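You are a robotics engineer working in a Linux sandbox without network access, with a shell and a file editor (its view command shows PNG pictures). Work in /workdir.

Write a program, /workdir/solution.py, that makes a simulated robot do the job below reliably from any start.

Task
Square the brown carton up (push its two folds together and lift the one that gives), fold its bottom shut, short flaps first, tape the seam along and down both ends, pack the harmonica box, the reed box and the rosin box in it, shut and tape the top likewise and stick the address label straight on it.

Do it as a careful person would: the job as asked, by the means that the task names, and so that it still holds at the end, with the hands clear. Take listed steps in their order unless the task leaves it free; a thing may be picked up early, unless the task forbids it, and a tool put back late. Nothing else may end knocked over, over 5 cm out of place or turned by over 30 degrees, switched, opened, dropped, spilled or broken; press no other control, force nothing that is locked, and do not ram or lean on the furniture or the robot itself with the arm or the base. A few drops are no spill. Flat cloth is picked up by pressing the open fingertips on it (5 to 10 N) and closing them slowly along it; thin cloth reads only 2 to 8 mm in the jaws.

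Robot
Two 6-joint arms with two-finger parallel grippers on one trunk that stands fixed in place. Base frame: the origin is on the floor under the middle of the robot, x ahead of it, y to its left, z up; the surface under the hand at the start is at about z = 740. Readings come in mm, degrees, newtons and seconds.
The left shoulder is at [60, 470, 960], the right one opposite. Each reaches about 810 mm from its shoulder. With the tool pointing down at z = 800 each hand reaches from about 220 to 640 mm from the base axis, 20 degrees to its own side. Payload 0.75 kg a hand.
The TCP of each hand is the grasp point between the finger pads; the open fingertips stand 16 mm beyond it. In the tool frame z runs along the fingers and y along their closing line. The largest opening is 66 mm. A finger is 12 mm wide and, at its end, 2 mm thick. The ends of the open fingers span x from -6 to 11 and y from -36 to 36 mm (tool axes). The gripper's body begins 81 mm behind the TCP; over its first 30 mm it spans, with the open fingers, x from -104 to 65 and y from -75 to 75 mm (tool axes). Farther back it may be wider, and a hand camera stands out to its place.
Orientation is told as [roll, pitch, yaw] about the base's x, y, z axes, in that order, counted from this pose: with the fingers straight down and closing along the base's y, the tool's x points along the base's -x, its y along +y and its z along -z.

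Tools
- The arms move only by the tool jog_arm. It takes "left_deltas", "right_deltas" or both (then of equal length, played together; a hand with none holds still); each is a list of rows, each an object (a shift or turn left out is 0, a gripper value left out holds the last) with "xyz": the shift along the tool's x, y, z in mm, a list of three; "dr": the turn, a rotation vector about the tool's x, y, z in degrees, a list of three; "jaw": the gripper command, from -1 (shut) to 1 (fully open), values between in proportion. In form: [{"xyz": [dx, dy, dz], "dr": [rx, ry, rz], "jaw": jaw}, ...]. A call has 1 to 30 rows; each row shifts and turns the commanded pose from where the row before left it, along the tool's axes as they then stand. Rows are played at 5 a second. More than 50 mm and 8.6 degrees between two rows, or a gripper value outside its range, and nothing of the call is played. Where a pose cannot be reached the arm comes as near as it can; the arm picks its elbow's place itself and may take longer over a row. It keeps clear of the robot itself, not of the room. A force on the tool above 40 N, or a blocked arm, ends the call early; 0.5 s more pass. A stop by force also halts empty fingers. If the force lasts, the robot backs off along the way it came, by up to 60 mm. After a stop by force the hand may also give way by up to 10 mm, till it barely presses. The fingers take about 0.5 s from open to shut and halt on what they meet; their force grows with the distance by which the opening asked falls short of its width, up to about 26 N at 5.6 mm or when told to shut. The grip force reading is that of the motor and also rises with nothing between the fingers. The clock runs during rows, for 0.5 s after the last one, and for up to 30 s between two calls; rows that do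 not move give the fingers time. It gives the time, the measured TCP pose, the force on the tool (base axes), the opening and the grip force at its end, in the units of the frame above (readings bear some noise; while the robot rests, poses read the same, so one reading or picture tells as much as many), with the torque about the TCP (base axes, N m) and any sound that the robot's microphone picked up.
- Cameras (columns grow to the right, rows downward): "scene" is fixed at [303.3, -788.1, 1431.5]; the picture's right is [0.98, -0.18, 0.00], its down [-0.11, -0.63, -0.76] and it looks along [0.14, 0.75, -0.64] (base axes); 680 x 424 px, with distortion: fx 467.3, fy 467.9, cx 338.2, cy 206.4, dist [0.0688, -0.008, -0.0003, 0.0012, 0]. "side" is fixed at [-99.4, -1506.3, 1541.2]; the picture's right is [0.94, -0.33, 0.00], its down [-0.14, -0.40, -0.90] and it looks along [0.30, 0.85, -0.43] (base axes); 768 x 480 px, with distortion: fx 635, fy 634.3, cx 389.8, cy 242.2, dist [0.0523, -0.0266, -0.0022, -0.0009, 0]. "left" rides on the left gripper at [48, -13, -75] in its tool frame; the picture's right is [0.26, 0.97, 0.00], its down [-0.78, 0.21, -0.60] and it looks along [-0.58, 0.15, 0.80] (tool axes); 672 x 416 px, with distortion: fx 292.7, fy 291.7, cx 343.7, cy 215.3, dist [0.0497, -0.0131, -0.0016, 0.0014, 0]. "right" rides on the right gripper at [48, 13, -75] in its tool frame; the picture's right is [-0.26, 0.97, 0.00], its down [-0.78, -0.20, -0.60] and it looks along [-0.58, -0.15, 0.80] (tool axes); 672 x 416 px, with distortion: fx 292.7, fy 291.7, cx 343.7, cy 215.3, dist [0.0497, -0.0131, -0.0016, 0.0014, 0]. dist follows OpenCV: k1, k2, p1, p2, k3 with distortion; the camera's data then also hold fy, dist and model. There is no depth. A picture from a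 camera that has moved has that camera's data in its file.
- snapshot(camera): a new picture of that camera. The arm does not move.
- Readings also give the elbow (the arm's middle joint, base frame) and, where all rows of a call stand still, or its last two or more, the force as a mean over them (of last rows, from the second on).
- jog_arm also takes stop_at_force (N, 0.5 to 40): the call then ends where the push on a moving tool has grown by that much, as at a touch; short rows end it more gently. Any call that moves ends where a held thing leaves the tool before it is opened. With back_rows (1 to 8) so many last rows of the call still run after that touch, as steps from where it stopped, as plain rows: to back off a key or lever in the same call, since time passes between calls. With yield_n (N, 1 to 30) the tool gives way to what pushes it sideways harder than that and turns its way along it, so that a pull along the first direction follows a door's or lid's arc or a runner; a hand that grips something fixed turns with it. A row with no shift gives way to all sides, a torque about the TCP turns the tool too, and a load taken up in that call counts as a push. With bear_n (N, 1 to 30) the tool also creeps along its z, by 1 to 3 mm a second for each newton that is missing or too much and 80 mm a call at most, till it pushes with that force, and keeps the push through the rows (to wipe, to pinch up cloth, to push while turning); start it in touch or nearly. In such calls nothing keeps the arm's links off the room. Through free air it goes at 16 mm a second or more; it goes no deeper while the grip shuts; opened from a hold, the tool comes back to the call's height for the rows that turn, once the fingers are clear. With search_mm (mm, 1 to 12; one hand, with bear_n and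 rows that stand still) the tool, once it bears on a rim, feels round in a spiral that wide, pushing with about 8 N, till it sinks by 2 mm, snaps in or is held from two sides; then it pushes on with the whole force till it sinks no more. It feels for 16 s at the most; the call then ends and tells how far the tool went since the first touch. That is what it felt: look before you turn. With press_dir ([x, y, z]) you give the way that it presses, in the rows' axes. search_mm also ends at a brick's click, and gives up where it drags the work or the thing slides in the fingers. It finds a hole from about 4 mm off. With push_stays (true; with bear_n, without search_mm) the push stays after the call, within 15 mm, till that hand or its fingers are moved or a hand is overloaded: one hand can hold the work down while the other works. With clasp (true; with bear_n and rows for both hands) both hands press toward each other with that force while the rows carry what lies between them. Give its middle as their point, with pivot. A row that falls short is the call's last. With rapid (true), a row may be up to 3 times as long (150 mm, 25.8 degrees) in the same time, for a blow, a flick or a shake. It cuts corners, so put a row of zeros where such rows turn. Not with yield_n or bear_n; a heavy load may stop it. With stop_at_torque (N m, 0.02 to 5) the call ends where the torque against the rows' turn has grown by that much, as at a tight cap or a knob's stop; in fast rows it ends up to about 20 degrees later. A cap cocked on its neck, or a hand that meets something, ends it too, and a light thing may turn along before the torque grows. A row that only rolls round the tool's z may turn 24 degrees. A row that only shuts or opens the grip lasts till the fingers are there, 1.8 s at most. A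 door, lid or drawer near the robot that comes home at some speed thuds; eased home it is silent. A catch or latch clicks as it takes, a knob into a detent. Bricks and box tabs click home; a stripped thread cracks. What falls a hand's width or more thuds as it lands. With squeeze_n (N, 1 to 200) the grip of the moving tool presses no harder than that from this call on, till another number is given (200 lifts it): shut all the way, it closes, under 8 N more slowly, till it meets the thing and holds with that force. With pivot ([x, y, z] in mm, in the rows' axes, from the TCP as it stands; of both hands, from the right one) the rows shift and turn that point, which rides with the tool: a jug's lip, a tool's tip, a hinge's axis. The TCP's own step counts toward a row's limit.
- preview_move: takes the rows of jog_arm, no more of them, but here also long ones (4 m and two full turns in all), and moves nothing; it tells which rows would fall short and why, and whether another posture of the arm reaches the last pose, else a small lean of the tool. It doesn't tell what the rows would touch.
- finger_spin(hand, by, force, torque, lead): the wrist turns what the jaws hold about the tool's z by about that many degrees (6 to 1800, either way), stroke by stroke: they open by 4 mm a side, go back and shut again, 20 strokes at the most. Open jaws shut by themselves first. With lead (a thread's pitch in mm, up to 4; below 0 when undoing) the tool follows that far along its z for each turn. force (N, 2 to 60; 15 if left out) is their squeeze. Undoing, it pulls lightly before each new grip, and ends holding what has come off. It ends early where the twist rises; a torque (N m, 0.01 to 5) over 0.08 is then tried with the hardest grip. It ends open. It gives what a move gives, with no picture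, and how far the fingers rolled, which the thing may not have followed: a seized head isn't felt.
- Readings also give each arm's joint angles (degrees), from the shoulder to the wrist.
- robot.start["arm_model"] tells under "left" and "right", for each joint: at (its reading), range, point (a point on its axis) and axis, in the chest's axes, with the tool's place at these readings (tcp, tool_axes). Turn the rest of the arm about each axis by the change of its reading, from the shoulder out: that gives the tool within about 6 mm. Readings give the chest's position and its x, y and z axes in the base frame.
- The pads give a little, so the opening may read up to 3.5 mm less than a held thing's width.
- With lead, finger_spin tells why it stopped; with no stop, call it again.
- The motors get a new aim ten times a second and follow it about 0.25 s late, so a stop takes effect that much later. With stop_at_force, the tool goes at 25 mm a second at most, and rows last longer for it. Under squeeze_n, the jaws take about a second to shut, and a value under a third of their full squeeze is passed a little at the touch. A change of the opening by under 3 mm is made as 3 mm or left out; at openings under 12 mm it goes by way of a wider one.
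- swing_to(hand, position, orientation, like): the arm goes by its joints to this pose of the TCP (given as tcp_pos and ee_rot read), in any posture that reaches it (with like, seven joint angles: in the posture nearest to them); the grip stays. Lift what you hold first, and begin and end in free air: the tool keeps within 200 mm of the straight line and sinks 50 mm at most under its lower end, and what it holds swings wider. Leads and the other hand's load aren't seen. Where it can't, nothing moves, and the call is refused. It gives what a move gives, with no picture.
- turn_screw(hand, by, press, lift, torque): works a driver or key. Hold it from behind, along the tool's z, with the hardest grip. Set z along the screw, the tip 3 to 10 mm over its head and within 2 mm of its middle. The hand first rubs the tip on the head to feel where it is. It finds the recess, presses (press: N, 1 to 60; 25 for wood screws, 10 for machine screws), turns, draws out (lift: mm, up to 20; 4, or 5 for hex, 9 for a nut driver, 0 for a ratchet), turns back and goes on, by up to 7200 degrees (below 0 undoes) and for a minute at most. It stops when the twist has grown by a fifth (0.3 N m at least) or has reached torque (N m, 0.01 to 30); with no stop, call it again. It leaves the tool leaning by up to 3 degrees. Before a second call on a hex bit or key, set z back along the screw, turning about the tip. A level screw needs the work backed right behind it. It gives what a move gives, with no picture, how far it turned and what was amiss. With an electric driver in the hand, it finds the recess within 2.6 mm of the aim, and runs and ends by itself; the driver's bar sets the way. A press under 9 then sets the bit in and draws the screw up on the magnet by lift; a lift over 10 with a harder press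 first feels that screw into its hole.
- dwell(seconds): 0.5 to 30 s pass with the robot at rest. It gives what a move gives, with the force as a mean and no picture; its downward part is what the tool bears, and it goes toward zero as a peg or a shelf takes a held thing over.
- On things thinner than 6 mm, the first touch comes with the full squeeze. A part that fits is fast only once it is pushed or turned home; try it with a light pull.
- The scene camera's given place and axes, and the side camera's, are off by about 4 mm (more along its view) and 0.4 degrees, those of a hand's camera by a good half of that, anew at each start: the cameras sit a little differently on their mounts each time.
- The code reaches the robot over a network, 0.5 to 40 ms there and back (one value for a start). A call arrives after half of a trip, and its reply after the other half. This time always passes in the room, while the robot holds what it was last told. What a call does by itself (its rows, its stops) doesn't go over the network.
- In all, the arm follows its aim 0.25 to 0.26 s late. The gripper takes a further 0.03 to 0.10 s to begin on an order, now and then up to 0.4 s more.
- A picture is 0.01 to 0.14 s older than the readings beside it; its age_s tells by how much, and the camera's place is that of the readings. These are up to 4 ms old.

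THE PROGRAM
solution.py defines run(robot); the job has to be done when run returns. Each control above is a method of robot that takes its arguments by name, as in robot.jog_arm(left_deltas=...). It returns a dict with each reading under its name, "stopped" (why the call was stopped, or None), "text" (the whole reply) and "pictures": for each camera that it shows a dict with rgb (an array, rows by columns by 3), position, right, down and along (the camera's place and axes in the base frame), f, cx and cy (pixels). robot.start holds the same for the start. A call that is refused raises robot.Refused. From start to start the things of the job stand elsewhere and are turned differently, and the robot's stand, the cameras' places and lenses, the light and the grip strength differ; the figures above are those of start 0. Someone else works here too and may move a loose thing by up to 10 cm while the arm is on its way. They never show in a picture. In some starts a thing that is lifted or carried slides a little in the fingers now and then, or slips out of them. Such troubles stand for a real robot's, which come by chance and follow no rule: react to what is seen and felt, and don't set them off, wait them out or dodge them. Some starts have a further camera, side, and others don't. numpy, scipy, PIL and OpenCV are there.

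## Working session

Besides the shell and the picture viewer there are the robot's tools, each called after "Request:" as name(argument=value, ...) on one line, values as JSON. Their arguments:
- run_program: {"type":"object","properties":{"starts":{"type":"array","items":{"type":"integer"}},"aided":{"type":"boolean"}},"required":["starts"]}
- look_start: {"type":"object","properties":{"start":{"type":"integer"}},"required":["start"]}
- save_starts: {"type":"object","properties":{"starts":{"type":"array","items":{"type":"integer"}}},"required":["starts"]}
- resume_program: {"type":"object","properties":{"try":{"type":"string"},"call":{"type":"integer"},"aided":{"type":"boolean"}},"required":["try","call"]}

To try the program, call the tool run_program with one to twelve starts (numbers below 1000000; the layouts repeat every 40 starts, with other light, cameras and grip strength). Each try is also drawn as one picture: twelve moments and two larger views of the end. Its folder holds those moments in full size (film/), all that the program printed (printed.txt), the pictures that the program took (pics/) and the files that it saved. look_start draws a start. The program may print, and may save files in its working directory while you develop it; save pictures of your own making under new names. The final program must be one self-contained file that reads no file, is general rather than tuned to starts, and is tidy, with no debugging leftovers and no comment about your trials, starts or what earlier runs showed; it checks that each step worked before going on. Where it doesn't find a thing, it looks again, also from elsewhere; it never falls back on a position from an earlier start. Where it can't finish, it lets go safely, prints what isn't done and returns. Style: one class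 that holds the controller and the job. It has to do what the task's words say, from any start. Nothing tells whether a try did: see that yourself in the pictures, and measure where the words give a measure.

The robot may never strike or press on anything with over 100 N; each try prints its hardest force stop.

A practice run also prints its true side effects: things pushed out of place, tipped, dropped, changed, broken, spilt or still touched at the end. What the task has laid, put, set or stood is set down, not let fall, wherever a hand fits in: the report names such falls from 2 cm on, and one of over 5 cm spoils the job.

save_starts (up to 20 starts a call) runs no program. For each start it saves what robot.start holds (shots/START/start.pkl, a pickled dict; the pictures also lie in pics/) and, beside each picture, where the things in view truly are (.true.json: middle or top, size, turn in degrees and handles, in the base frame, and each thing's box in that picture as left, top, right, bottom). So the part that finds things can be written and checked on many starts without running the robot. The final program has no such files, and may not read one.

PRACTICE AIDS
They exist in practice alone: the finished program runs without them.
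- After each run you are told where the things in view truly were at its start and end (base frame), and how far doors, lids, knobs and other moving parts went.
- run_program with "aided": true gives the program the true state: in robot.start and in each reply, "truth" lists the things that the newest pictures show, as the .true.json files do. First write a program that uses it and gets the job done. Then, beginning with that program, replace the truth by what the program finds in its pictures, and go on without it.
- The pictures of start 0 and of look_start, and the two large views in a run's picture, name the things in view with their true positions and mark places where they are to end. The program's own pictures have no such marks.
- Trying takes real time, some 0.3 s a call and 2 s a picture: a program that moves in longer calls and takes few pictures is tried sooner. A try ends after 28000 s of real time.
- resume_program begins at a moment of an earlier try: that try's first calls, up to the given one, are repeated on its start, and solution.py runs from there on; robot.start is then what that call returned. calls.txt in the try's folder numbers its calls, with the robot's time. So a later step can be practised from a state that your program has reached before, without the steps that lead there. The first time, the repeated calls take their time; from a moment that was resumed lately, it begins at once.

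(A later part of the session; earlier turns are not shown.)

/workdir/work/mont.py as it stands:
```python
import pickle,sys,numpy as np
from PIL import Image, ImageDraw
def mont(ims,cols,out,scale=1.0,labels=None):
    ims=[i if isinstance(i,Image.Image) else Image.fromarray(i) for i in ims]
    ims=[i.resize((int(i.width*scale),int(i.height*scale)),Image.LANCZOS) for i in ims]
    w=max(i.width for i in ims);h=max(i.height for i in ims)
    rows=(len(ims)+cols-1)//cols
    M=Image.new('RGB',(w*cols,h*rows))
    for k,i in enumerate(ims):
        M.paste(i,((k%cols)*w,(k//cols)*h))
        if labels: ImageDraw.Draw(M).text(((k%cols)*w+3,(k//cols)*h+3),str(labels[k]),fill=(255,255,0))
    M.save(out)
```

```bash
cd /workdir; cat work/src/80_label.py; cat work/dev.py; cat work/stub.py; ls runs/081_start145 | head -20; ls runs | tail -30
```

```text
    # ---- The label

    def label_sides(self, hand):
        """The long flaps on which the other hand can hold the label down when this one lays it there."""
        top = self.things["carton"].frame
        return [(side,) for side in (1, -1) if any(self.rate(OTHER[hand], pinning(label_place(top, hand, side), *hold), ("carton",))[0] > 5
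                                                   for hold in PINNING_HOLDS)]

    def can_lay(self, hand, pinch):
        top = self.things["carton"].frame
        return self.best_score(hand, lambda side: laying(label_place(top, hand, side), pinch), self.label_sides(hand), ignore=("carton",)) > 3

    def label_holds(self, *azimuths):
        """A hand, and the ways in which it can pinch the label at one of azimuths, peel it off and lay it on the carton."""
        label = self.things["label"].frame
        for azimuth, hand in itertools.product(azimuths, HANDS):
            holds = [(pinch, tilt) for roll in (90, -90) for pinch in [(-46, 0, azimuth, roll)] for tilt in (65, 55)
                     if self.best_score(hand, lambda: peeling(label, pinch, tilt), ignore=("label",), gap=22) > 1 and self.can_lay(hand, pinch)]
            if holds:
                return hand, holds
        return None

    def shift_carton(self, wish, turns=(0,)):
        """Unless wish() holds, drags the shut carton to the nearest place at which it does, if there is such a place."""
        carton = self.things["carton"]

        def serves(frame):
            self.register("carton", moved(carton, frame))
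            holds = wish()
            self.register("carton", carton)
            return holds

        shifts = sorted(itertools.product(range(-60, 121, 20), range(-160, 261, 20)), key=lambda by: math.hypot(*by))
        for about, by in itertools.product(turns, () if wish() else shifts):
            goal = placed(shifted(carton.frame, (*by, 0)), level(0, 0, 0, about))
            rim = np.vstack([carried(frame, rim_of(LENGTH, BREADTH, (-50,))) for frame in between(carton.frame, goal, 5)[1:]])
            toward = unit(self.things["label"].frame[0] - goal[0])
            if (rim[:, 0].min() > max(self.edge - 45, 190) and room_between(rim, self.obstacles("carton", "table")) > 6
                    and all(serves(shifted(goal, off * toward)) for off in (8, -4))):
                if about:
                    return self.drag("carton", goal, TURNING_SPOTS, HANDS)
                if self.drag_alone("carton", goal, [UP]):
                    return

    def take_label(self):
        """Pinches the end of the label that overhangs the feeder, and peels it off."""
        label = self.locate("label").frame
        self.shift_carton(lambda: self.label_holds(0), (0, -40))
        hand, holds = self.label_holds(0, -15, 15, -30, 30) or (LEFT, [])
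        self.clear_for(hand)
        self.grip({hand: 22})
        poses, (pinch, _) = self.ready_one(hand, lambda *hold: peeling(label, *hold), holds, ignore=("label",))
        self.confirm("label", hand)
        self.go(hand, poses[1], step=8)
        self.settle({hand: poses[1]})
        self.nudge(hand, poses[2][0] - poses[1][0], step=6)
        self.show("at label", (hand,))
        self.grip({hand: 0}, squeeze_n=200)
        self.go(hand, *poses[3:], step=6)
        self.holds[hand], self.grasp[hand] = "label", on_label(ORIGIN, pinch, 102)  # it droops from the fingers
        self.load[hand] = carried(seen_from(self.grasp[hand], ORIGIN), lattice((-20, 15, 50), (-27, 27), (0,), 14))
        self.show("peeled", (hand, "scene"))

    def stick_label(self, hand):
        """Lays the label lengthwise on a long flap, and holds it there with the other hand while this one lets go."""
        pinch, helper = pinch_of(self.grasp[hand]), OTHER[hand]
        if self.cramped:
            self.shift_carton(lambda: self.can_lay(hand, pinch))
        top = self.things["carton"].frame
        self.nudge(hand, (top[0][2] + 130 - self.goal(hand)[0][2]) * UP)
        _, (side,) = self.ready_one(hand, lambda side: laying(label_place(top, hand, side), pinch), self.label_sides(hand), ignore=("carton",))
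        azimuth = yaw_of(label_place(top, helper, side))
        self.look(helper, self.pose(hand)[0] + 60 * self.pose(hand)[1][:, 2],
                  itertools.product((azimuth, azimuth + 45 * SIDE[hand]), (35, 48), (300, 380)))
        pinch = pinch_of(self.in_hand(hand, (6, 6, 8, 4, 10, 10)))
        self.note("pinch", vec(*pinch))
        place = label_place(self.confirm("carton"), hand, side)
        poses = laying(place, pinch)
        self.go(hand, poses[1])
        self.settle({hand: poses[1]})
        self.show("over", ("left", "scene", "right"))
        self.nudge(hand, poses[2][0] - poses[1][0], step=5)
        self.unload(hand)
        self.done.add("lay the label on")
        self.grip({helper: 0})
        (above, on), _ = self.ready_one(helper, lambda *hold: pinning(place, *hold), PINNING_HOLDS, ignore=("carton",))
        self.go(helper, on, pressing(helper, on, -6 * UP), step=6)
        self.show("pressed", ("left", "scene"))
        self.grip({hand: 10})
        self.go(hand, *poses[3:5], step=4)
        self.go(hand, poses[5])
        self.go(helper, above)
        self.show("let go", ("left", "scene"))

    def press_label(self):
        """Finds the label on the carton, and dabs it down from its middle outward with the nearer hand's open fingers."""
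        top = self.things["carton"].frame
        label = self.locate("label on top", *[thing(label_shape, "white", placed(top, level(0, y, 3, 0))) for y in (LABEL_PLACE, -LABEL_PLACE)]).frame
        del self.room["label on top"]
        self.note("LABEL", seen_from(top, label)[0], yaw_of(seen_from(top, label)))
        hand = LEFT if label[0][1] > 0 else RIGHT

        def dab(hold, x, height=0, force=0):
            return pressing(hand, placed(label, tip_at((x, 0, height), lean(*hold))), -force * UP)

        self.clear_for(hand)
        self.grip({hand: 44})
        _, hold = self.ready_one(hand, lambda *hold: [dab(hold, 0, 50), dab(hold, -50), dab(hold, 50)],
                                 itertools.product((0, 180), (0, 15, 30), (0, 180)), ignore=("carton",))
        for gap, xs in ((44, (0, -17, -34, -50, 17, 34, 50)), (6, (42, 8, -25, -46))):
            self.grip({hand: gap})
            for x in xs:
                self.go(hand, dab(hold, x, 14), step=12)
                self.go(hand, dab(hold, x), dab(hold, x, force=5), dab(hold, x), dab(hold, x, 14), step=6)
        self.go(hand, dab(hold, x, 60))
        self.show("dabbed", ("left", "scene"))
import sys,os,pickle,time,traceback,glob
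sys.path.insert(0,'/workdir/work')
os.system('cat %s/*.py > job_copy.py'%os.environ.get('SRC','/workdir/work/src')); sys.path.insert(0,os.getcwd())
from job_copy import *
import job_copy
np.set_printoptions(suppress=True,linewidth=200,precision=1)
LOG=open('log.txt','w')
def log(*a): print(*a,file=LOG,flush=True)
def fr(p): return '(%.0f,%.0f,%.0f)'%(*p[0][:2],yaw_of(p)) if p else 'NONE'
TN={'gun':'blue tape gun','label':'address label','carton':'brown carton','label on top':'address label'}
def true_frame(T,name,like):
    """true frame and extras of a thing, given the truth and the thing as believed"""
    t=T.get(TN.get(name,name))
    if not t: return None
    c=vec(*t['centre']); near=lambda yaw,per:yaw_of(like.frame)+wrap(yaw-yaw_of(like.frame),per); z=like.frame[0][2]
    if name=='gun': return level(*c[:2],z,t['yaw']),()
    if name.startswith('label'): return level(*c[:2],z,near(t['yaw']+90,180)),()
    if name in ITEMS: return level(*c[:2],z,near(t['yaw'],180)),like.extras
    now=lambda k:T.get(k,{}).get('now',np.nan)
    if like.shape is flat_shape: return level(*(c+rz(t['yaw'])@vec(85,0,0))[:2],z,t['yaw']),()
    if like.shape is tube_shape: return level(*(c+rz(t['yaw'])@vec(85,0,0))[:2],z,t['yaw']),(np.nanmax([now('left wall'),now('right wall'),-1]),)
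    yaw=near(t['yaw'],180); ax=rz(yaw); s=1 if (like.frame[0]-c)@ax[:,1]>0 else -1
    end='top' if like.shape is upright_shape else 'bottom'
    ab=('front','back')[::s]; lw=T.get('left wall') or T.get('left %s flap'%end); rw=T.get('right wall') or T.get('right %s flap'%end)
    lr=('left','right')
    if lw and (vec(*lw['centre'])-c)@ax[:,0]>0 or rw and (vec(*rw['centre'])-c)@ax[:,0]<0: lr=lr[::-1]
    return level(*(c+s*86.7*ax[:,1])[:2],z,yaw),tuple(now('%s %s flap'%(k,end)) for k in (ab[0],lr[1],ab[1],lr[0]))+(90-np.nanmax([now('left wall'),now('right wall'),-1]),)*(len(like.extras)-4)
class Dev(Packer):
    fix=True   # replace bad perception by the truth
    stop_at=None; quiet=False
    def __init__(s,robot,state=None):
        s.n=0; s.truth={}; s.k=0; s.ncase=0
        if state:
            super().__init__(FakeRobot(1)); s.robot=robot
            if not state.startswith('/'):
                r,n=state.split('/'); state=glob.glob(f'/workdir/runs/{r}*/{n}.pkl')[0]
            s.__dict__.update(pickle.load(open(state,'rb'))); s.resumed=True
        else: super().__init__(robot); s.resumed=False
    def survey(s):
        if s.resumed: return
        t0=time.time(); super().survey(); log('SURVEY t=%.0f'%s.last['clock'],'edge',s.edge,s.end,'off',s.offset['left'],s.offset['right'],'real %.0f'%(time.time()-t0))
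        for n,t in s.things.items(): s.compare('survey',n,t)
    def compare(s,tag,name,t):
        tf=true_frame(s.truth,name,t)
        if not tf: log('   ',tag,name,fr(t.frame),t.extras,'a%.2f'%t.agreement,'no truth'); return False
        e=vec(*(t.frame[0]-tf[0][0])[:2],wrap(yaw_of(t.frame)-yaw_of(tf[0]))); ee=t.extras-vec(*tf[1]); tr=s.truth[TN.get(name,name)]
        bad=np.abs(e).max()>7 or len(ee) and np.nanmax(np.abs(np.append(ee,0)))>9
        log('   ',tag,name,t.shape.__name__[:6] if name=='carton' else '',fr(tf[0]),vec(*tf[1]) if name=='carton' else '','err',e,ee.round() if name=='carton' else '','a%.2f'%t.agreement,'tilt',tr['tilt'],'BAD' if bad else '')
        if bad and s.fix: t.frame=tf[0]; t.extras=np.where(np.isnan(vec(*tf[1])),t.extras,vec(*tf[1]))
        return bad
    def save(s,name):
        d={k:v for k,v in s.__dict__.items() if k not in('robot','debug')}; d['last']={k:v for k,v in s.last.items() if k not in('pictures','truth')}
        pickle.dump(d,open(name+'.pkl','wb'))
    def stage(s,name):
        s.k+=1; s.save('s%d'%s.k); log('== s%d #%d t=%.0f %s %s'%(s.k,s.n,s.last['clock'],time.strftime('%H:%M'),name))
        if s.stop_at and s.stop_at in name: raise SystemExit
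    def call(s,name,**k):
        s.n+=1; r=super().call(name,**k)
        if r.get('stopped'): log('  STOP #%d'%s.n,r['stopped'][:160])
        for ln in r.get('text','').splitlines():
            if 'heard' in ln.lower() and ('snap' in ln or 'rip' not in ln): log('  SOUND #%d'%s.n,ln[:200])
        if name=='snapshot': s.truth.update({t['name'].replace('brown carton ',''):t for t in r.get('truth',[])})
        return r
    def snap(s,camera):
        v=super().snap(camera); v.n=s.n; v.sum=int(v.rgb.sum()); return v
    def identify(s,guesses,views,*a,**k):
        s.ncase+=1
        case=dict(guesses=[{**vars(g),'shape':g.shape.__name__} for g in guesses],views=s.dump_views(views),cal=s.cal(),truth=s.truth,name=s.seeking)
        pickle.dump(case,open('case%03d.pkl'%s.ncase,'wb'))
        r=super().identify(guesses,views,*a,**k); tag='case%d/%d'%(s.ncase,len(views))
        if r is None:
            log('   ',tag,s.seeking,'NOT FOUND')
            if s.fix:
                g=guesses[0]; r=thing(g.shape,g.colour,g.frame,g.extras); s.compare('guess',s.seeking,r)
        else: s.compare(tag,s.seeking,r)
        return r
    def locate(s,name,*a,**k): s.seeking=name; s.truth={}; return super().locate(name,*a,**k)
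    def glance(s,name,*a,**k): s.seeking=name; s.truth={}; return super().glance(name,*a,**k)
    def in_hand(s,hand,spread):
        s.truth={}; s.ncase+=1; name=s.holds[hand]; snaps=[]; snap=s.snap
        s.snap=lambda c:(snaps.append(snap(c)),snaps[-1])[1]
        try: g=super().in_hand(hand,spread)
        finally:
            del s.snap; t=s.truth.get(TN[name],{}); nominal=placed(s.pose(hand),seen_from(s.grasp[hand],ORIGIN))
            pickle.dump(dict(guesses=[dict(shape=s.things[name].shape.__name__,colour=s.things[name].colour,frame=nominal,extras=())],views=s.dump_views(snaps),cal=s.cal(),truth=s.truth,name=name,pose=s.pose(hand),spread=spread),open('case%03d.pkl'%s.ncase,'wb'))
        f=placed(s.pose(hand),seen_from(g,ORIGIN)); d=seen_from(nominal,f)
        log('    case%d in_hand'%s.ncase,name,'shift',d[0],'turn',turn_between(np.eye(3),d[1]),'fit',f[0],'tilt %.1f'%np.degrees(np.arccos(f[1][2,2])),'pitch %.1f'%np.degrees(np.arcsin(-f[1][2,0])),'truth',{k:v for k,v in t.items() if k in('centre','yaw','tilt')})
        return g
    def dump_views(s,views): return [{k:v for k,v in vars(v).items() if k in('camera','told','distortion','focal','centre','read','n','sum')} for v in views]
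    def cal(s): return {k:getattr(s,k) for k in('offset','shift','skew','grey')}
    def note(s,*a): log('  ',*a)
    def say(s,tag='',hs=HANDS):
        log(tag,'#%d'%s.n,*['%s p%s e%s F%s g%.1f'%(h[0].upper(),s.pose(h)[0].round().astype(int),s.miss(h).round().astype(int),np.round(s.last[h+'_force']).astype(int),s.gap(h)) for h in hs])
    def show(s,tag='',cams=('scene',),hs=HANDS):
        s.truth={}
        for c in cams: s.call('snapshot',camera=c if c in s.skew else 'scene')
        s.say(tag,hs); T=s.truth; c=T.get('brown carton',{})
        log('     carton',c.get('centre'),c.get('yaw'),c.get('tilt'),' '.join('%s=%d'%(''.join(w[0] for w in k.split()),t['now']) for k,t in sorted(T.items()) if 'now' in t and t['now'] and k!='back wall'),
            *[(k[:5],t['centre'],t['yaw'],t['tilt']) for k,t in T.items() if k.endswith(s.holds[LEFT] or '#') or k.endswith(s.holds[RIGHT] or s.handled or '#')])
    def roller(s,top,grasp):
        p,R=s.pose(RIGHT); r=p+R@((ROLLER-grasp[0])@grasp[1]); log('     roller',(r-top[0])@top[1],'heard',len(s.heard),set(s.heard))
    def go_on(s):
        try: s.finish(); log('FINISHED t=%.0f'%s.last['clock'],'not done:',[j for j in JOB if j not in s.done])
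        except SystemExit: log('STOPPED')
        except Exception: log('FAILED',traceback.format_exc()[-900:])
        s.show('end',('scene','side'))
class FakeRobot:
    Refused=KeyError
    def __init__(s,i=1): s.start=pickle.load(open(f'/workdir/shots/{i}/start.pkl','rb'))
def why(b,hand,poses,ignore=('carton',),other=None,gap=None,absent=()):
    out=[]
    if not all(inverse(hand,p) for p in poses): return 'unreach %s'%[(i,round(np.linalg.norm(p[0]-HAND*p[1][:,2]-SHOULDER[hand]))) for i,p in enumerate(poses) if not inverse(hand,p)]
    for first in inverse(hand,poses[0]):
        f=b.chain({hand:poses[1:]},{hand:first},60,15)
        if not f: out.append('jump'); continue
        P=np.array(f[0][hand]); names=list(b.room)
        cl={n:min(b.clearance(hand,q,[m for m in names if m!=n],None,False,gap) for q in P) for n in names if n not in ignore}
        cl['self']=min(b.clearance(hand,q,names,None,False,gap) for q in P)-.01
        if other is not None: cl['other']=min(b.clearance(hand,q,names,other,False,gap) for q in P)
        n=min(cl,key=cl.get)
        out.append('q4 %d..%d q5 %d..%d q6 %d..%d q3>%d q2<%d %s %d first %d'%(P[:,3].min(),P[:,3].max(),P[:,4].min(),P[:,4].max(),P[:,5].min(),P[:,5].max(),P[:,2].min(),P[:,1].max(),n,cl[n],b.clearance(hand,first,absent,other,True,gap)))
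    return out
def _ready(s,way,options,common=((),),**k):
    try: return Packer.ready(s,way,options,common,**k)
    except RuntimeError:
        for hand in options:
            kk={'ignore':(),'other':s.other_arm(hand) if len(options)==1 else None,**k}
            for o in sorted([(*c,*o) for c in common for o in options[hand]],key=lambda o:-s.rate(hand,way(hand,*o),**kk)[0])[:3]: s.note('WHY',hand,o,why(s,hand,way(hand,*o),**kk))
        raise
Dev.ready=_ready
NOISE=int(os.environ.get('NOISE',0))
class Dry(Dev):
    def call(s,name,**k):
        for h in HANDS:
            rows=k.get(h+'_deltas') or [{}]
            if 'jaw' in rows[-1]: s.last[h+'_finger_gap']=(rows[-1]['jaw']+1)*33
            q=s.aimed[h]-s.offset[h]; p,R=forward(h,q); s.last[h+'_joint angles']=np.insert(q,2,0); s.last[h+'_tcp_pos']=p
            s.last[h+'_ee_rot']=Rotation.from_matrix(R@DOWN.T).as_euler('xyz',degrees=True)
        s.last['clock']+=k.get('seconds',.5)+.2*max(len(k.get(h+'_deltas',[])) for h in HANDS); s.n+=1
        s.heard+=['rip']*2
        return {'stopped':None}
    def swing(s,hand,target): s.aimed[hand]=target; return Packer.swing(s,hand,target)
    def note(s,*a):
        s.notes.append(' '.join(str(x) for x in a))
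        if a[0]=='TROUBLE' and not NOISE: raise Exception(a[1])
    def stage(s,name): s.notes.append('== '+name); s.at=name
    def show(s,*a,**k): pass
    def roller(s,*a): pass
    def snap(s,c): return SimpleNamespace(camera='scene',told=(vec(0,0,2000),DOWN),distortion=[0]*5,focal=vec(1,1),centre=vec(1,1),likeness={c:np.ones((4,4),np.float32) for c in HUES},balanced=np.ones((4,4,3),np.float32))
    def survey(s): pass
    def check_grip(s,*a): pass
    def check_hold(s,*a): pass
    def brownness(s,view,balls): return np.full(len(balls),.7 if len(s.notes)%1==0 and s.flip() else .4)
    def flip(s): s.fl=not getattr(s,'fl',False); return s.fl
    def in_hand(s,hand,spread):
        if NOISE and s.holds[hand]=='gun':
            g=s.grasp[hand]; return g[0],ry(-s.rng.uniform(0,10))@g[1]
        return s.grasp[hand]
    def locate(s,*a,**k):
        s.shake=NOISE; r=Dev.locate(s,*a,**k); s.shake=0; return r
    def is_packed(s,name):
        top=s.things['carton'].frame; s.clear_for(LEFT); s.look(LEFT, top[0] - 75 * UP, itertools.product((yaw_of(top), yaw_of(top) + 180), (0, 8), (350, 400))); s.room.pop(name,None); return True
    def touch_table(s,*a): pass
    def identify(s,guesses,views,*a,**k):
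        g=guesses[0]
        if getattr(s,'shake',0) and s.seeking=='carton':
            return moved(g,(g.frame[0]+vec(*s.rng.normal(0,5,2),0),rz(s.rng.normal(0,1.6))@g.frame[1]))
        return g
def resumed(robot,cls=Dev,runs='[01][0-9][0-9]_*'):
    """the Dev whose saved state matches this moment"""
    st=robot.start
    for f in sorted(glob.glob(f'/workdir/runs/{runs}/log.txt'))[::-1]:
        for k,t in re.findall(r'== (s\d+) #\d+ t=(\d+)',open(f).read()):
            if abs(float(t)-st['clock'])<40:
                p=os.path.dirname(f)+'/'+k+'.pkl'; l=pickle.load(open(p,'rb'))['last']
                if max(np.abs(vec(*l[h+'_joint angles'])-st[h+'_joint angles']).max() for h in HANDS)<.35 and max(abs(l[h+'_finger_gap']-st[h+'_finger_gap']) for h in HANDS)<1 and abs(l['clock']-st['clock'])<25:
                    log('resuming',p); b=cls(robot,p); b.fix=False; return b
    raise Exception('no state')
import sys; sys.path.insert(0,'/workdir/work')
from dev import *
def run(robot):
    Dev.fix=False; Dev(robot).go_on()
calls.txt
film
film.png
pics
printed.txt
solution.py
078_start31
078_start32
078_start33
078_start35
078_start39
079_start35
080_start100
080_start101
080_start114
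080_start116
080_start117
080_start118
080_start84
080_start85
080_start93
080_start94
080_start97
080_start99
081_start120
081_start122
081_start128
081_start136
081_start144
081_start145
081_start146
081_start149
081_start150
081_start155
081_start156
081_start159
```

```bash
cd /workdir; cat runs/081_start145/printed.txt | cut -c1-250; wc -l runs/081_start145/calls.txt; grep -n -i "stop" runs/081_start145/calls.txt | cut -c1-250 | head; sed -n 1,5p runs/081_start145/calls.txt | cut -c1-250; ls runs/081_start145/film; ls runs/081_start145/pics | wc -l
```

```text
Couldn't square the carton: a move was stopped: stopped in row 19 (right hand): the force on the tool passed its limit at 45 N (the readings are from after the stop); the commanded pose is now the measured one.
Couldn't square the carton: there is no room or reach for the next move.
Couldn't square the carton: there is no room or reach for the next move.
Couldn't square the carton: there is no room or reach for the next move.
Couldn't square the carton: there is no room or reach for the next move.
Giving up, as it didn't manage to square the carton. Not done: square the carton, fold the short bottom flaps, tape the bottom, turn the carton over, pack the reed box, pack the harmonica box, pack the rosin box, fold the short top flaps, tape the to
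277 runs/081_start145/calls.txt
1 3.2 s jog_arm
2 3.9 s swing_to
3 10.5 s jog_arm
4 12.0 s jog_arm
5 12.8 s swing_to
00_0s.png
01_47s.png
02_81s.png
03_141s.png
04_178s.png
05_221s.png
06_284s.png
07_337s.png
08_387s.png
09_488s.png
10_517s.png
11_558s.png
172
```

View /workdir/runs/081_start145/film.png

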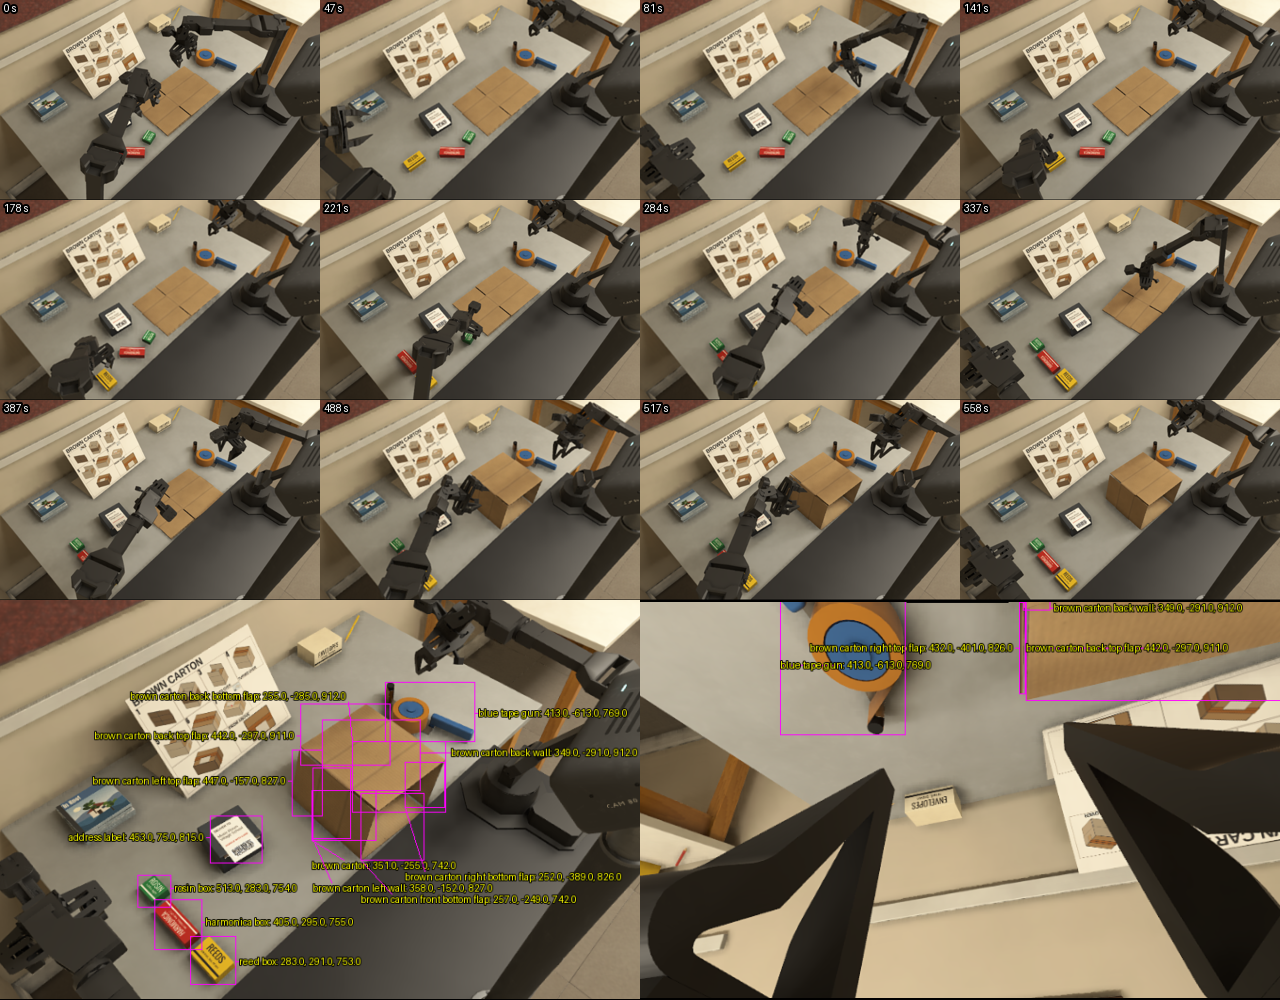

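```bash
cd /workdir; sed -n 175,232p runs/081_start145/calls.txt | tr '\n' ';'; ls runs/081_start145/pics | tail -60 | tr '\n' ' '; grep -c . /dev/null; grep -h "STOP" runs/0[67][0-9]*/log.txt runs/080*/log.txt | cut -c1-120 | sort | uniq -c | sort -rn | head -20
```

```text
175 378.5 s jog_arm;176 380.5 s jog_arm;177 382.7 s jog_arm;178 382.7 s snapshot;179 386.8 s jog_arm;180 386.8 s snapshot;181 386.9 s snapshot;182 386.9 s snapshot;183 389.2 s jog_arm;184 395.9 s jog_arm;185 398.0 s jog_arm;186 404.6 s jog_arm;187 406.2 s jog_arm;188 407.4 s swing_to;189 411.5 s jog_arm;190 411.5 s snapshot;191 411.6 s snapshot;192 414.8 s jog_arm;193 414.8 s snapshot;194 414.9 s snapshot;195 416.1 s jog_arm;196 422.7 s jog_arm;197 423.6 s jog_arm;198 427.3 s jog_arm;199 430.1 s jog_arm;200 431.6 s jog_arm;201 436.8 s jog_arm;202 438.0 s swing_to;203 442.1 s jog_arm;204 443.4 s jog_arm;205 450.0 s jog_arm;206 450.7 s jog_arm;207 452.9 s jog_arm;208 454.6 s jog_arm;209 455.5 s jog_arm;210 456.2 s jog_arm;211 456.9 s jog_arm;212 459.9 s jog_arm;213 466.0 s jog_arm;214 470.6 s jog_arm;215 472.9 s jog_arm;216 474.3 s jog_arm;217 476.6 s jog_arm;218 478.1 s jog_arm;219 483.5 s jog_arm;220 483.6 s snapshot;221 487.9 s jog_arm;222 488.6 s swing_to;223 488.6 s snapshot;224 488.7 s snapshot;225 488.8 s snapshot;226 491.0 s jog_arm;227 492.4 s jog_arm;228 494.7 s jog_arm;229 496.0 s jog_arm;230 498.1 s jog_arm;231 499.7 s jog_arm;232 501.3 s jog_arm;194_scene.json 194_scene.png 195_side.json 195_side.png 203_left.json 203_left.png 205_right.json 205_right.png 206_scene.json 206_scene.png 207_side.json 207_side.png 216_scene.json 216_scene.png 217_side.json 217_side.png 219_scene.json 219_scene.png 220_side.json 220_side.png 248_left.json 248_left.png 252_right.json 252_right.png 253_scene.json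 253_scene.png 254_side.json 254_side.png 262_left.json 262_left.png 264_right.json 264_right.png 265_scene.json 265_scene.png 266_side.json 266_side.png 274_left.json 274_left.png 276_right.json 276_right.png 277_scene.json 277_scene.png 278_side.json 278_side.png 286_left.json 286_left.png 288_right.json 288_right.png 289_scene.json 289_scene.png 290_side.json 290_side.png 298_left.json 298_left.png 300_right.json 300_right.png 301_scene.json 301_scene.png 302_side.json 302_side.png 0
      5 STOPPED
      1   STOP #947 stopped in row 7 (right hand): the held thing left the tool; the commanded pose is now the measured one
      1   STOP #86 stopped in row 8 (left hand): the held thing left the tool; the commanded pose is now the measured one
      1   STOP #685 stopped in row 24 (right hand): the held thing left the tool; the commanded pose is now the measured one
      1   STOP #58 stopped in row 6 (left hand): the held thing left the tool; the commanded pose is now the measured one
      1   STOP #565 stopped in row 5 (left hand): the held thing left the tool; the commanded pose is now the measured one
      1   STOP #487 stopped in row 24 (right hand): the held thing left the tool; the commanded pose is now the measured one
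      1   STOP #439 stopped in row 29 (right hand): the held thing left the tool; the commanded pose is now the measured one
      1   STOP #406 stopped in row 10 (right hand): the held thing left the tool; the commanded pose is now the measured one
      1   STOP #321 stopped in row 10 (right hand): the held thing left the tool; the commanded pose is now the measured one
      1   STOP #264 stopped in row 5 (right hand): the force on the tool passed its limit at 45 N (the readings are from after t
      1   STOP #160 stopped in row 4 (right hand): the force on the tool passed its limit at 40 N (the readings are from after t
      1   STOP #130 stopped in row 6 (left hand): the held thing left the tool; the commanded pose is now the measured one
      1   STOP #117 stopped in row 6 (left hand): the held thing left the tool; the commanded pose is now the measured one
      1   STOP #114 stopped in row 8 (left hand): the held thing left the tool; the commanded pose is now the measured one
```

```bash
cd /workdir; cat work/sec; for r in runs/080_start*; do echo $r; awk '/== s.* square the carton/{f=1} /== s.* stand the/{f=0} f' $r/log.txt | grep -E "^(65|70|87|over|dwelt|free) " | cut -c1-130; done | head -100
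```

```text
#!/bin/bash
# sec run start pattern : the log sections whose header matches
awk -v p="$3" '/^== /{on=($0~p)} on' /workdir/runs/$1_start$2/log.txt | grep -v "chosen" | sed 's/brown carton //g' | awk '/^     carton/{sub(/^ +carton/," |"); printf "%s",$0; next}{printf "\n%s",$0}' | sed 's/\.0\([],) ]\)/\1/g; s/  */ /g' | cut -c1-${4:-220}
runs/080_start100
65 #162 L p[335 -21 755] e[8 4 4] F[ 2 -1  4] g0.0 R p[ 355 -353  910] e[ 4 -5  2] F[ 2 -4  0] g0.0
70 #173 L p[335 -21 755] e[8 5 4] F[2 1 5] g0.0 R p[ 356 -298  913] e[ 4 -6  3] F[-2 -7  3] g66.0
87 #179 L p[339 -57 753] e[ 5  7 -6] F[-2  9  3] g0.0 R p[ 357 -291  921] e[3 3 7] F[ 2  1 12] g66.0
over #185 L p[ 347  471 1098] e[-1  1  2] F[ 1  0 -2] g0.0 R p[ 352 -242  871] e[ 1  4 13] F[-5 -1 30] g64.8
dwelt #188 L p[ 347  472 1101] e[0 1 5] F[-1  1  0] g0.0 R p[ 356 -241  871] e[ 5  5 13] F[-4 -1 23] g66.0
free #190 L p[ 347  472 1101] e[0 1 5] F[ 0  0 -1] g0.0 R p[ 361 -377  957] e[ 2 -1 -2] F[ 0  1 -3] g66.0
runs/080_start101
65 #226 L p[330 -53 755] e[11  3  4] F[ 2 -1  2] g0.0 R p[ 346 -384  910] e[ 3 -5  2] F[ 4 -6  1] g0.0
70 #235 L p[329 -52 755] e[10  4  4] F[2 0 3] g0.0 R p[ 346 -329  914] e[ 4 -6  4] F[-1 -4  1] g66.0
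87 #241 L p[331 -88 753] e[ 5  6 -6] F[-1  9  3] g0.0 R p[ 348 -323  922] e[4 3 8] F[ 1  1 12] g66.0
over #246 L p[ 347  472 1098] e[-1  3  1] F[4 0 3] g0.0 R p[ 342 -273  872] e[ 2  6 14] F[-6 -3 33] g65.5
dwelt #249 L p[ 345  472 1097] e[-3  3  0] F[1 0 0] g0.0 R p[ 346 -273  871] e[ 6  6 13] F[-4 -1 24] g66.0
free #251 L p[ 345  472 1097] e[-3  3  0] F[0 1 0] g0.0 R p[ 350 -408  958] e[ 0  0 -1] F[ 1  2 -4] g65.7
runs/080_start114
65 #254 L p[395 -29 754] e[12  7  4] F[-6 12 10] g0.0 R p[ 344 -362  908] e[ 5 -5  0] F[-2 -3 -4] g0.0
70 #265 L p[395 -32 754] e[13  5  4] F[-2  7  7] g0.0 R p[ 351 -309  912] e[ 1 -5  2] F[-6 -6  3] g66.0
87 #271 L p[388 -70 753] e[ 7  6 -6] F[-3  7  2] g0.0 R p[ 354 -303  921] e[1 1 7] F[2 1 8] g66.0
over #275 L p[ 347  472 1093] e[ 0  2 -3] F[ 4 -1  2] g0.0 R p[ 359 -254  871] e[ 1  4 13] F[-4 -2 30] g65.1
dwelt #278 L p[ 345  473 1093] e[-1  4 -3] F[ 1  0 -1] g0.0 R p[ 362 -254  870] e[ 4  4 12] F[-3 -1 20] g66.0
free #280 L p[ 345  473 1093] e[-1  4 -3] F[ 0  0 -1] g0.0 R p[ 340 -388  959] e[-2 -1  0] F[-1  2 -4] g66.0
runs/080_start116
65 #202 L p[370  15 755] e[8 4 4] F[-5  8  8] g0.0 R p[ 387 -317  908] e[ 3 -5  0] F[-1 -4 -2] g0.0
70 #211 L p[371  14 755] e[9 3 4] F[-2  7  9] g0.0 R p[ 388 -263  913] e[ 4 -6  3] F[-5 -6  2] g66.1
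87 #217 L p[370 -22 753] e[ 2  6 -6] F[-4  9  2] g0.0 R p[ 390 -256  921] e[4 1 7] F[2 0 9] g66.1
over #223 L p[ 347  468 1096] e[ 0  0 -1] F[ 4 -1  2] g0.0 R p[ 386 -208  871] e[ 3  4 13] F[-3 -2 25] g65.2
dwelt #226 L p[ 345  469 1096] e[-2  1 -2] F[0 0 0] g0.0 R p[ 388 -208  871] e[ 5  4 13] F[-2 -1 18] g66.1
free #228 L p[ 345  469 1096] e[-2  1 -2] F[ 1  0 -1] g0.0 R p[ 389 -345  957] e[-1 -3 -2] F[-1  1 -3] g65.5
runs/080_start117
65 #127 L p[391 -20 755] e[8 6 4] F[-5  9  7] g0.0 R p[ 377 -352  909] e[ 3 -3  1] F[ 2 -2 -3] g0.0
70 #136 L p[391 -22 755] e[8 4 4] F[-3  6  5] g0.0 R p[ 381 -297  912] e[ 1 -3  3] F[-5 -5 -1] g66.0
87 #142 L p[390 -58 753] e[ 4  8 -6] F[-2  8  1] g0.0 R p[ 383 -294  921] e[1 1 6] F[3 1 7] g66.0
over #148 L p[ 341  468 1096] e[-1 -1 -1] F[ 3 -1  2] g0.0 R p[ 384 -240  870] e[ 0  7 12] F[-4  0 19] g66.0
dwelt #151 L p[ 340  469 1095] e[-2  1 -2] F[0 0 0] g0.0 R p[ 386 -241  870] e[ 2  6 12] F[-3  0 17] g66.0
free #153 L p[ 340  469 1095] e[-2  1 -2] F[0 0 1] g0.0 R p[ 378 -378  961] e[0 0 1] F[ 1  1 -4] g66.0
runs/080_start118
65 #156 L p[399 -31 755] e[9 8 4] F[-5  8  6] g0.0 R p[ 390 -364  909] e[ 2 -3  1] F[ 2 -4 -3] g0.0
70 #165 L p[399 -32 755] e[8 6 4] F[-1  5  6] g0.0 R p[ 394 -311  912] e[ 2 -5  3] F[-2 -4  0] g66.0
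87 #171 L p[399 -70 753] e[ 5  8 -6] F[-5  8  2] g0.0 R p[ 396 -304  922] e[2 2 7] F[2 1 8] g66.0
over #177 L p[ 338  468 1091] e[ 0 -1 -2] F[ 4 -1  2] g0.0 R p[ 395 -254  871] e[ 0  6 13] F[-4  0 23] g66.0
dwelt #180 L p[ 336  469 1091] e[-2  1 -3] F[2 0 1] g0.0 R p[ 398 -254  871] e[ 3  6 12] F[-2  0 18] g66.0
free #182 L p[ 336  469 1090] e[-2  1 -3] F[1 1 0] g0.0 R p[ 392 -390  960] e[-1  1  1] F[ 0  2 -4] g65.8
runs/080_start84
65 #155 L p[372 -19 754] e[8 4 4] F[ 3 -1  3] g0.0 R p[ 408 -348  909] e[ 3 -5  1] F[ 6 -4  1] g0.0
70 #164 L p[372 -18 754] e[8 4 4] F[0 2 4] g0.0 R p[ 404 -293  913] e[ 2 -5  4] F[-4 -4 -1] g66.1
87 #170 L p[378 -55 753] e[ 5  6 -6] F[-4  8  4] g0.0 R p[ 408 -287  922] e[4 2 8] F[ 2  0 10] g66.1
over #175 L p[ 349  467 1099] e[-1 -1  2] F[4 0 4] g0.0 R p[ 397 -239  871] e[-1  5 13] F[-4 -1 26] g65.7
dwelt #178 L p[ 348  469 1098] e[-2  1  1] F[ 1  0 -1] g0.0 R p[ 400 -239  871] e[ 2  5 13] F[-3  0 22] g65.9
free #180 L p[ 348  469 1098] e[-2  1  1] F[1 0 0] g0.0 R p[ 412 -375  956] e[-3 -1 -3] F[ 0  1 -4] g65.7
runs/080_start85
65 #198 L p[363 -57 755] e[11  4  4] F[0 3 3] g0.0 R p[ 374 -389  910] e[ 4 -5  2] F[ 4 -5  2] g0.0
70 #209 L p[363 -57 755] e[11  4  4] F[0 3 4] g0.0 R p[ 376 -336  913] e[ 4 -8  4] F[ 0 -5  3] g65.9
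87 #215 L p[366 -94 752] e[ 8  7 -6] F[-3  9  3] g0.0 R p[ 377 -328  922] e[4 3 8] F[ 2  1 10] g65.9
over #221 L p[ 339  468 1092] e[-1 -1 -1] F[ 4 -1  2] g0.0 R p[ 372 -278  872] e[ 1  5 14] F[-8 -4 33] g65.4
dwelt #224 L p[ 337  469 1092] e[-2  0 -1] F[ 1  0 -1] g0.0 R p[ 377 -277  872] e[ 6  6 13] F[-5 -1 26] g65.3
free #226 L p[ 337  469 1092] e[-2  0 -1] F[0 0 0] g0.0 R p[ 375 -413  959] e[-2  1 -1] F[ 0  0 -4] g65.6
runs/080_start93
65 #208 L p[397 -28 755] e[11  5  4] F[-2  7  8] g0.0 R p[ 393 -358  911] e[ 1 -2  3] F[ 1 -3 -3] g0.0
70 #217 L p[397 -28 754] e[11  5  4] F[-2  6  8] g0.0 R p[ 397 -304  915] e[ 2 -4  5] F[-3 -4  0] g65.9
87 #223 L p[400 -62 752] e[ 9 10 -6] F[-4 12  4] g0.0 R p[ 399 -297  922] e[3 3 8] F[ 1  0 10] g65.9
over #229 L p[ 347  469 1094] e[ 0  0 -1] F[ 3 -1  2] g0.0 R p[ 396 -244  872] e[-1  8 14] F[-4 -1 25] g65.9
dwelt #232 L p[ 345  470 1094] e[-1  1 -2] F[1 0 1] g0.0 R p[ 399 -244  871] e[ 2  8 13] F[-3  0 20] g65.9
free #234 L p[ 345  470 1094] e[-1  1 -2] F[0 0 0] g0.0 R p[ 396 -382  960] e[-1  1  1] F[ 1  1 -4] g65.9
runs/080_start94
65 #204 L p[372  24 755] e[9 5 4] F[-4  8  7] g0.0 R p[ 385 -309  910] e[ 4 -5  2] F[-1 -5 -1] g0.0
70 #213 L p[373  23 755] e[9 4 4] F[-1  5  7] g0.0 R p[ 384 -255  914] e[ 3 -5  5] F[-6 -7  2] g66.0
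87 #219 L p[374 -13 753] e[ 5  7 -5] F[-3  7  1] g0.0 R p[ 386 -249  922] e[2 2 8] F[3 1 8] g66.0
over #224 L p[ 340  469 1094] e[-1  1 -2] F[4 0 1] g0.0 R p[ 379 -198  872] e[-1  6 13] F[-3  0 24] g65.3
dwelt #227 L p[ 339  470 1093] e[-2  2 -2] F[ 1 -1  1] g0.0 R p[ 382 -198  871] e[ 2  6 13] F[-3 -1 18] g66.0
free #229 L p[ 339  470 1093] e[-2  2 -2] F[0 1 0] g0.0 R p[ 387 -333  958] e[-2  1 -1] F[-1  2 -4] g66.0
runs/080_start97
65 #159 L p[398 -31 754] e[10  5  4] F[-4  8  8] g0.0 R p[ 390 -364  908] e[ 2 -5  0] F[ 2 -4 -3] g0.0
70 #170 L p[398 -32 754] e[10  4  4] F[-1  5  7] g0.0 R p[ 394 -309  913] e[ 2 -5  3] F[-1 -5  1] g66.0
87 #176 L p[396 -69 752] e[ 5  6 -6] F[-4 10  4] g0.0 R p[ 397 -303  922] e[3 2 7] F[ 3  0 10] g66.0
over #182 L p[ 348  469 1096] e[-1  0 -2] F[4 0 2] g0.0 R p[ 394 -253  871] e[-1  6 13] F[-3  0 24] g65.6
dwelt #185 L p[ 346  470 1095] e[-3  1 -3] F[ 0 -1  0] g0.0 R p[ 396 -253  871] e[ 2  6 13] F[-2  1 20] g66.0
free #187 L p[ 346  470 1095] e[-3  1 -3] F[1 0 0] g0.0 R p[ 392 -389  959] e[-1  1  0] F[ 0  1 -5] g66.0
runs/080_start99
65 #188 L p[469   4 755] e[14 15  4] F[-7 12  7] g0.0 R p[ 388 -331  908] e[ 0 -4  0] F[-1 -3 -5] g0.0
70 #199 L p[467   0 755] e[12 10  4] F[-2  5  5] g0.0 R p[ 405 -278  912] e[ 1 -4  3] F[-6 -6  3] g65.9
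87 #205 L p[457 -39 753] e[ 7 11 -6] F[-6 10  3] g0.0 R p[ 408 -268  922] e[ 1 -1  8] F[-5 -4  8] g65.9
over #211 L p[ 343  470 1093] e[-2  1 -1] F[4 0 2] g0.0 R p[ 417 -219  872] e[ 0  5 14] F[-3  0 20] g65.9
dwelt #214 L p[ 341  471 1092] e[-4  1 -2] F[ 0  1 -1] g0.0 R p[ 418 -220  872] e[ 2  5 14] F[-2 -1 17] g65.9
free #216 L p[ 341  471 1092] e[-4  1 -2] F[1 0 0] g0.0 R p[ 386 -351  958] e[-2  1 -1] F[ 0  0 -4] g65.9
```

```bash
cd /workdir; for r in runs/080_start*; do awk '/== s.* square the carton/{f=1} /== s.* stand the/{f=0} f' $r/log.txt | grep -A1 -E "^(over|dwelt|free) " | grep carton | cut -c1-130 | awk '{printf "%s %s | ", $(NF-1), $NF}'; awk '/== s.* square the carton/{f=1} /== s.* stand the/{f=0} f' $r/log.txt | grep case | tail -1 | cut -c1-110; done; sed -n 1,400p runs/080_start101/log.txt | grep -A1 -E "^over" | head -2
```

```text
lw=135 rw=135 | lw=135 rw=135 | lw=94 rw=94 |     case13/4 carton tube_s (360,-342,-85) [94.2] err [0.1 0.4 0.4] [-0.] a0.92 tilt 0 
lw=135 rw=135 | lw=135 rw=135 | lw=94 rw=94 |     case19/4 carton tube_s (350,-372,-85) [94.2] err [-4.6  0.2 -0.1] [-0.] a0.91 tilt 0 
lw=135 rw=135 | lw=135 rw=135 | lw=94 rw=94 |     case22/4 carton tube_s (347,-353,-96) [94.2] err [3.8 0.  0.3] [-0.] a0.90 tilt 0 
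rtf=0 rw=135 | rtf=0 rw=135 | rtf=0 rw=94 |     case19/4 carton tube_s (393,-310,-87) [94.2] err [-4.7  2.1  0.7] [-0.] a0.88 tilt 0 
lw=135 rw=135 | lw=135 rw=135 | lw=94 rw=94 |     case9/4 carton tube_s (383,-341,-91) [94.] err [0.4 3.1 0.2] [-1.] a0.68 tilt 0 
lw=135 rw=135 | lw=135 rw=135 | lw=94 rw=94 |     case11/4 carton tube_s (393,-352,-91) [94.2] err [ 0.2 -0.7 -0.1] [-0.] a0.85 tilt 0 
lw=135 rw=135 | lw=135 rw=135 | lw=94 rw=94 |     case11/4 carton tube_s (414,-336,-83) [94.2] err [-3.1  0.8 -0.1] [-1.] a0.73 tilt 0 
rtf=0 rw=135 | rtf=0 rw=135 | lbf=0 lw=94 |     case15/4 carton tube_s (373,-379,-88) [94.2] err [-2.1  1.6  0.2] [-0.] a0.86 tilt 0 
lw=135 rw=135 | lw=135 rw=135 | lw=94 rw=94 |     case17/4 carton tube_s (394,-345,-90) [94.2] err [-0.6 -0.8 -0.5] [0.] a0.89 tilt 0 
lw=135 rw=135 | lw=135 rw=135 | lw=94 rw=94 |     case16/4 carton tube_s (389,-298,-85) [94.2] err [-2.7 -1.5 -0.5] [-0.] a0.91 tilt 0 
lw=135 rw=135 | lw=135 rw=135 | lw=94 rw=94 |     case11/4 carton tube_s (397,-355,-90) [94.2] err [-3.8  0.2  0.1] [-0.] a0.89 tilt 0 
rtf=0 rw=135 | rtf=0 rw=135 | rtf=0 rw=94 |     case17/4 carton tube_s (390,-315,-103) [94.2] err [ 1.9 -1.9  0.3] [-0.] a0.86 tilt 0 
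over #246 L p[ 347  472 1098] e[-1  3  1] F[4 0 3] g0.0 R p[ 342 -273  872] e[ 2  6 14] F[-6 -3 33] g65.5
     carton [342.0, -277.0, 742.0] -85.0 0 ftf=0 lw=135 rw=135
```

```bash
cd /workdir; cat runs/081_start146/printed.txt | cut -c1-150; ls runs/081_start146/pics/*.png | sed 's/.*\///; s/.png//' | tr '\n' ' '; cat work/pic.py
```

```text
Couldn't put the reed box aside: the reed box has moved.
Couldn't put the reed box aside: a move was stopped: stopped in row 4 (left hand): the force on the tool passed its limit at 45 N (the readings are fr
Couldn't put the reed box aside: a move was stopped: stopped in row 4 (left hand): the force on the tool passed its limit at 45 N (the readings are fr
Couldn't put the reed box aside: a move was stopped: stopped in row 4 (left hand): the force on the tool passed its limit at 43 N (the readings are fr
Couldn't put the reed box aside: a move was stopped: stopped in row 4 (left hand): the force on the tool passed its limit at 45 N (the readings are fr
Giving up, as it didn't manage to put the reed box aside. Not done: square the carton, fold the short bottom flaps, tape the bottom, turn the carton o
000_left 000_right 000_scene 000_side 007_left 009_left 014_left 017_left 021_left 024_left 026_left 031_right 035_right 037_right 041_right 044_right 046_right 050_right 053_scene 054_side 061_left 062_scene 063_side 065_left 066_scene 067_side 072_left 074_right 075_scene 076_side 078_left 079_scene 080_side 085_left 086_scene 087_side 089_left 090_scene 091_side 101_left 103_right 104_scene 105_side 107_left 108_scene 109_side 113_left 114_scene 115_side 117_left 118_scene 119_side 129_left 131_right 132_scene 133_side 135_left 136_scene 137_side 141_left 142_scene 143_side 145_left 146_scene 147_side 157_left 159_right 160_scene 161_side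 163_left 164_scene 165_side 169_left 170_scene 171_side 173_left 174_scene 175_side 185_left 187_right 188_scene 189_side 191_left 192_scene 193_side import sys,glob,os;sys.path.insert(0,'/workdir/work')
from mont import *
def pics(run,start):
    d=f'/workdir/runs/{run}_start{start}'
    snaps=[int(l.split()[0]) for l in open(d+'/calls.txt') if 'snapshot' in l]
    P=[f for f in sorted(glob.glob(d+'/pics/*.png'),key=lambda f:int(f.split('/')[-1].split('_')[0])) if '/000_' not in f]
    return dict(zip(snaps[len(snaps)-len(P):],P)) if len(P)<=len(snaps) else dict(zip(snaps,P[len(P)-len(snaps):]))
def get(run,start,n,cam):
    P=pics(run,start); return P[max(k for k in P if k<=n and cam in os.path.basename(P[k]))]
if __name__=='__main__':
    # pic.py cols scale crop|- run:start:call:cam ...
    I=[];N=[]
    for a in sys.argv[4:]:
        run,start,ns,cam=a.split(':')[:4]
        for n in ns.split(','):
            i=Image.open(get(run,start,int(n),cam)).convert('RGB'); crop=(a.split(':')+[sys.argv[3]])[4]
            I.append(i if crop=='-' else i.crop([int(v) for v in crop.split(',')])); N.append(f'{start}:{n}')
    mont(I,int(sys.argv[1]),'/workdir/work/c1.png',float(sys.argv[2]),N)
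```

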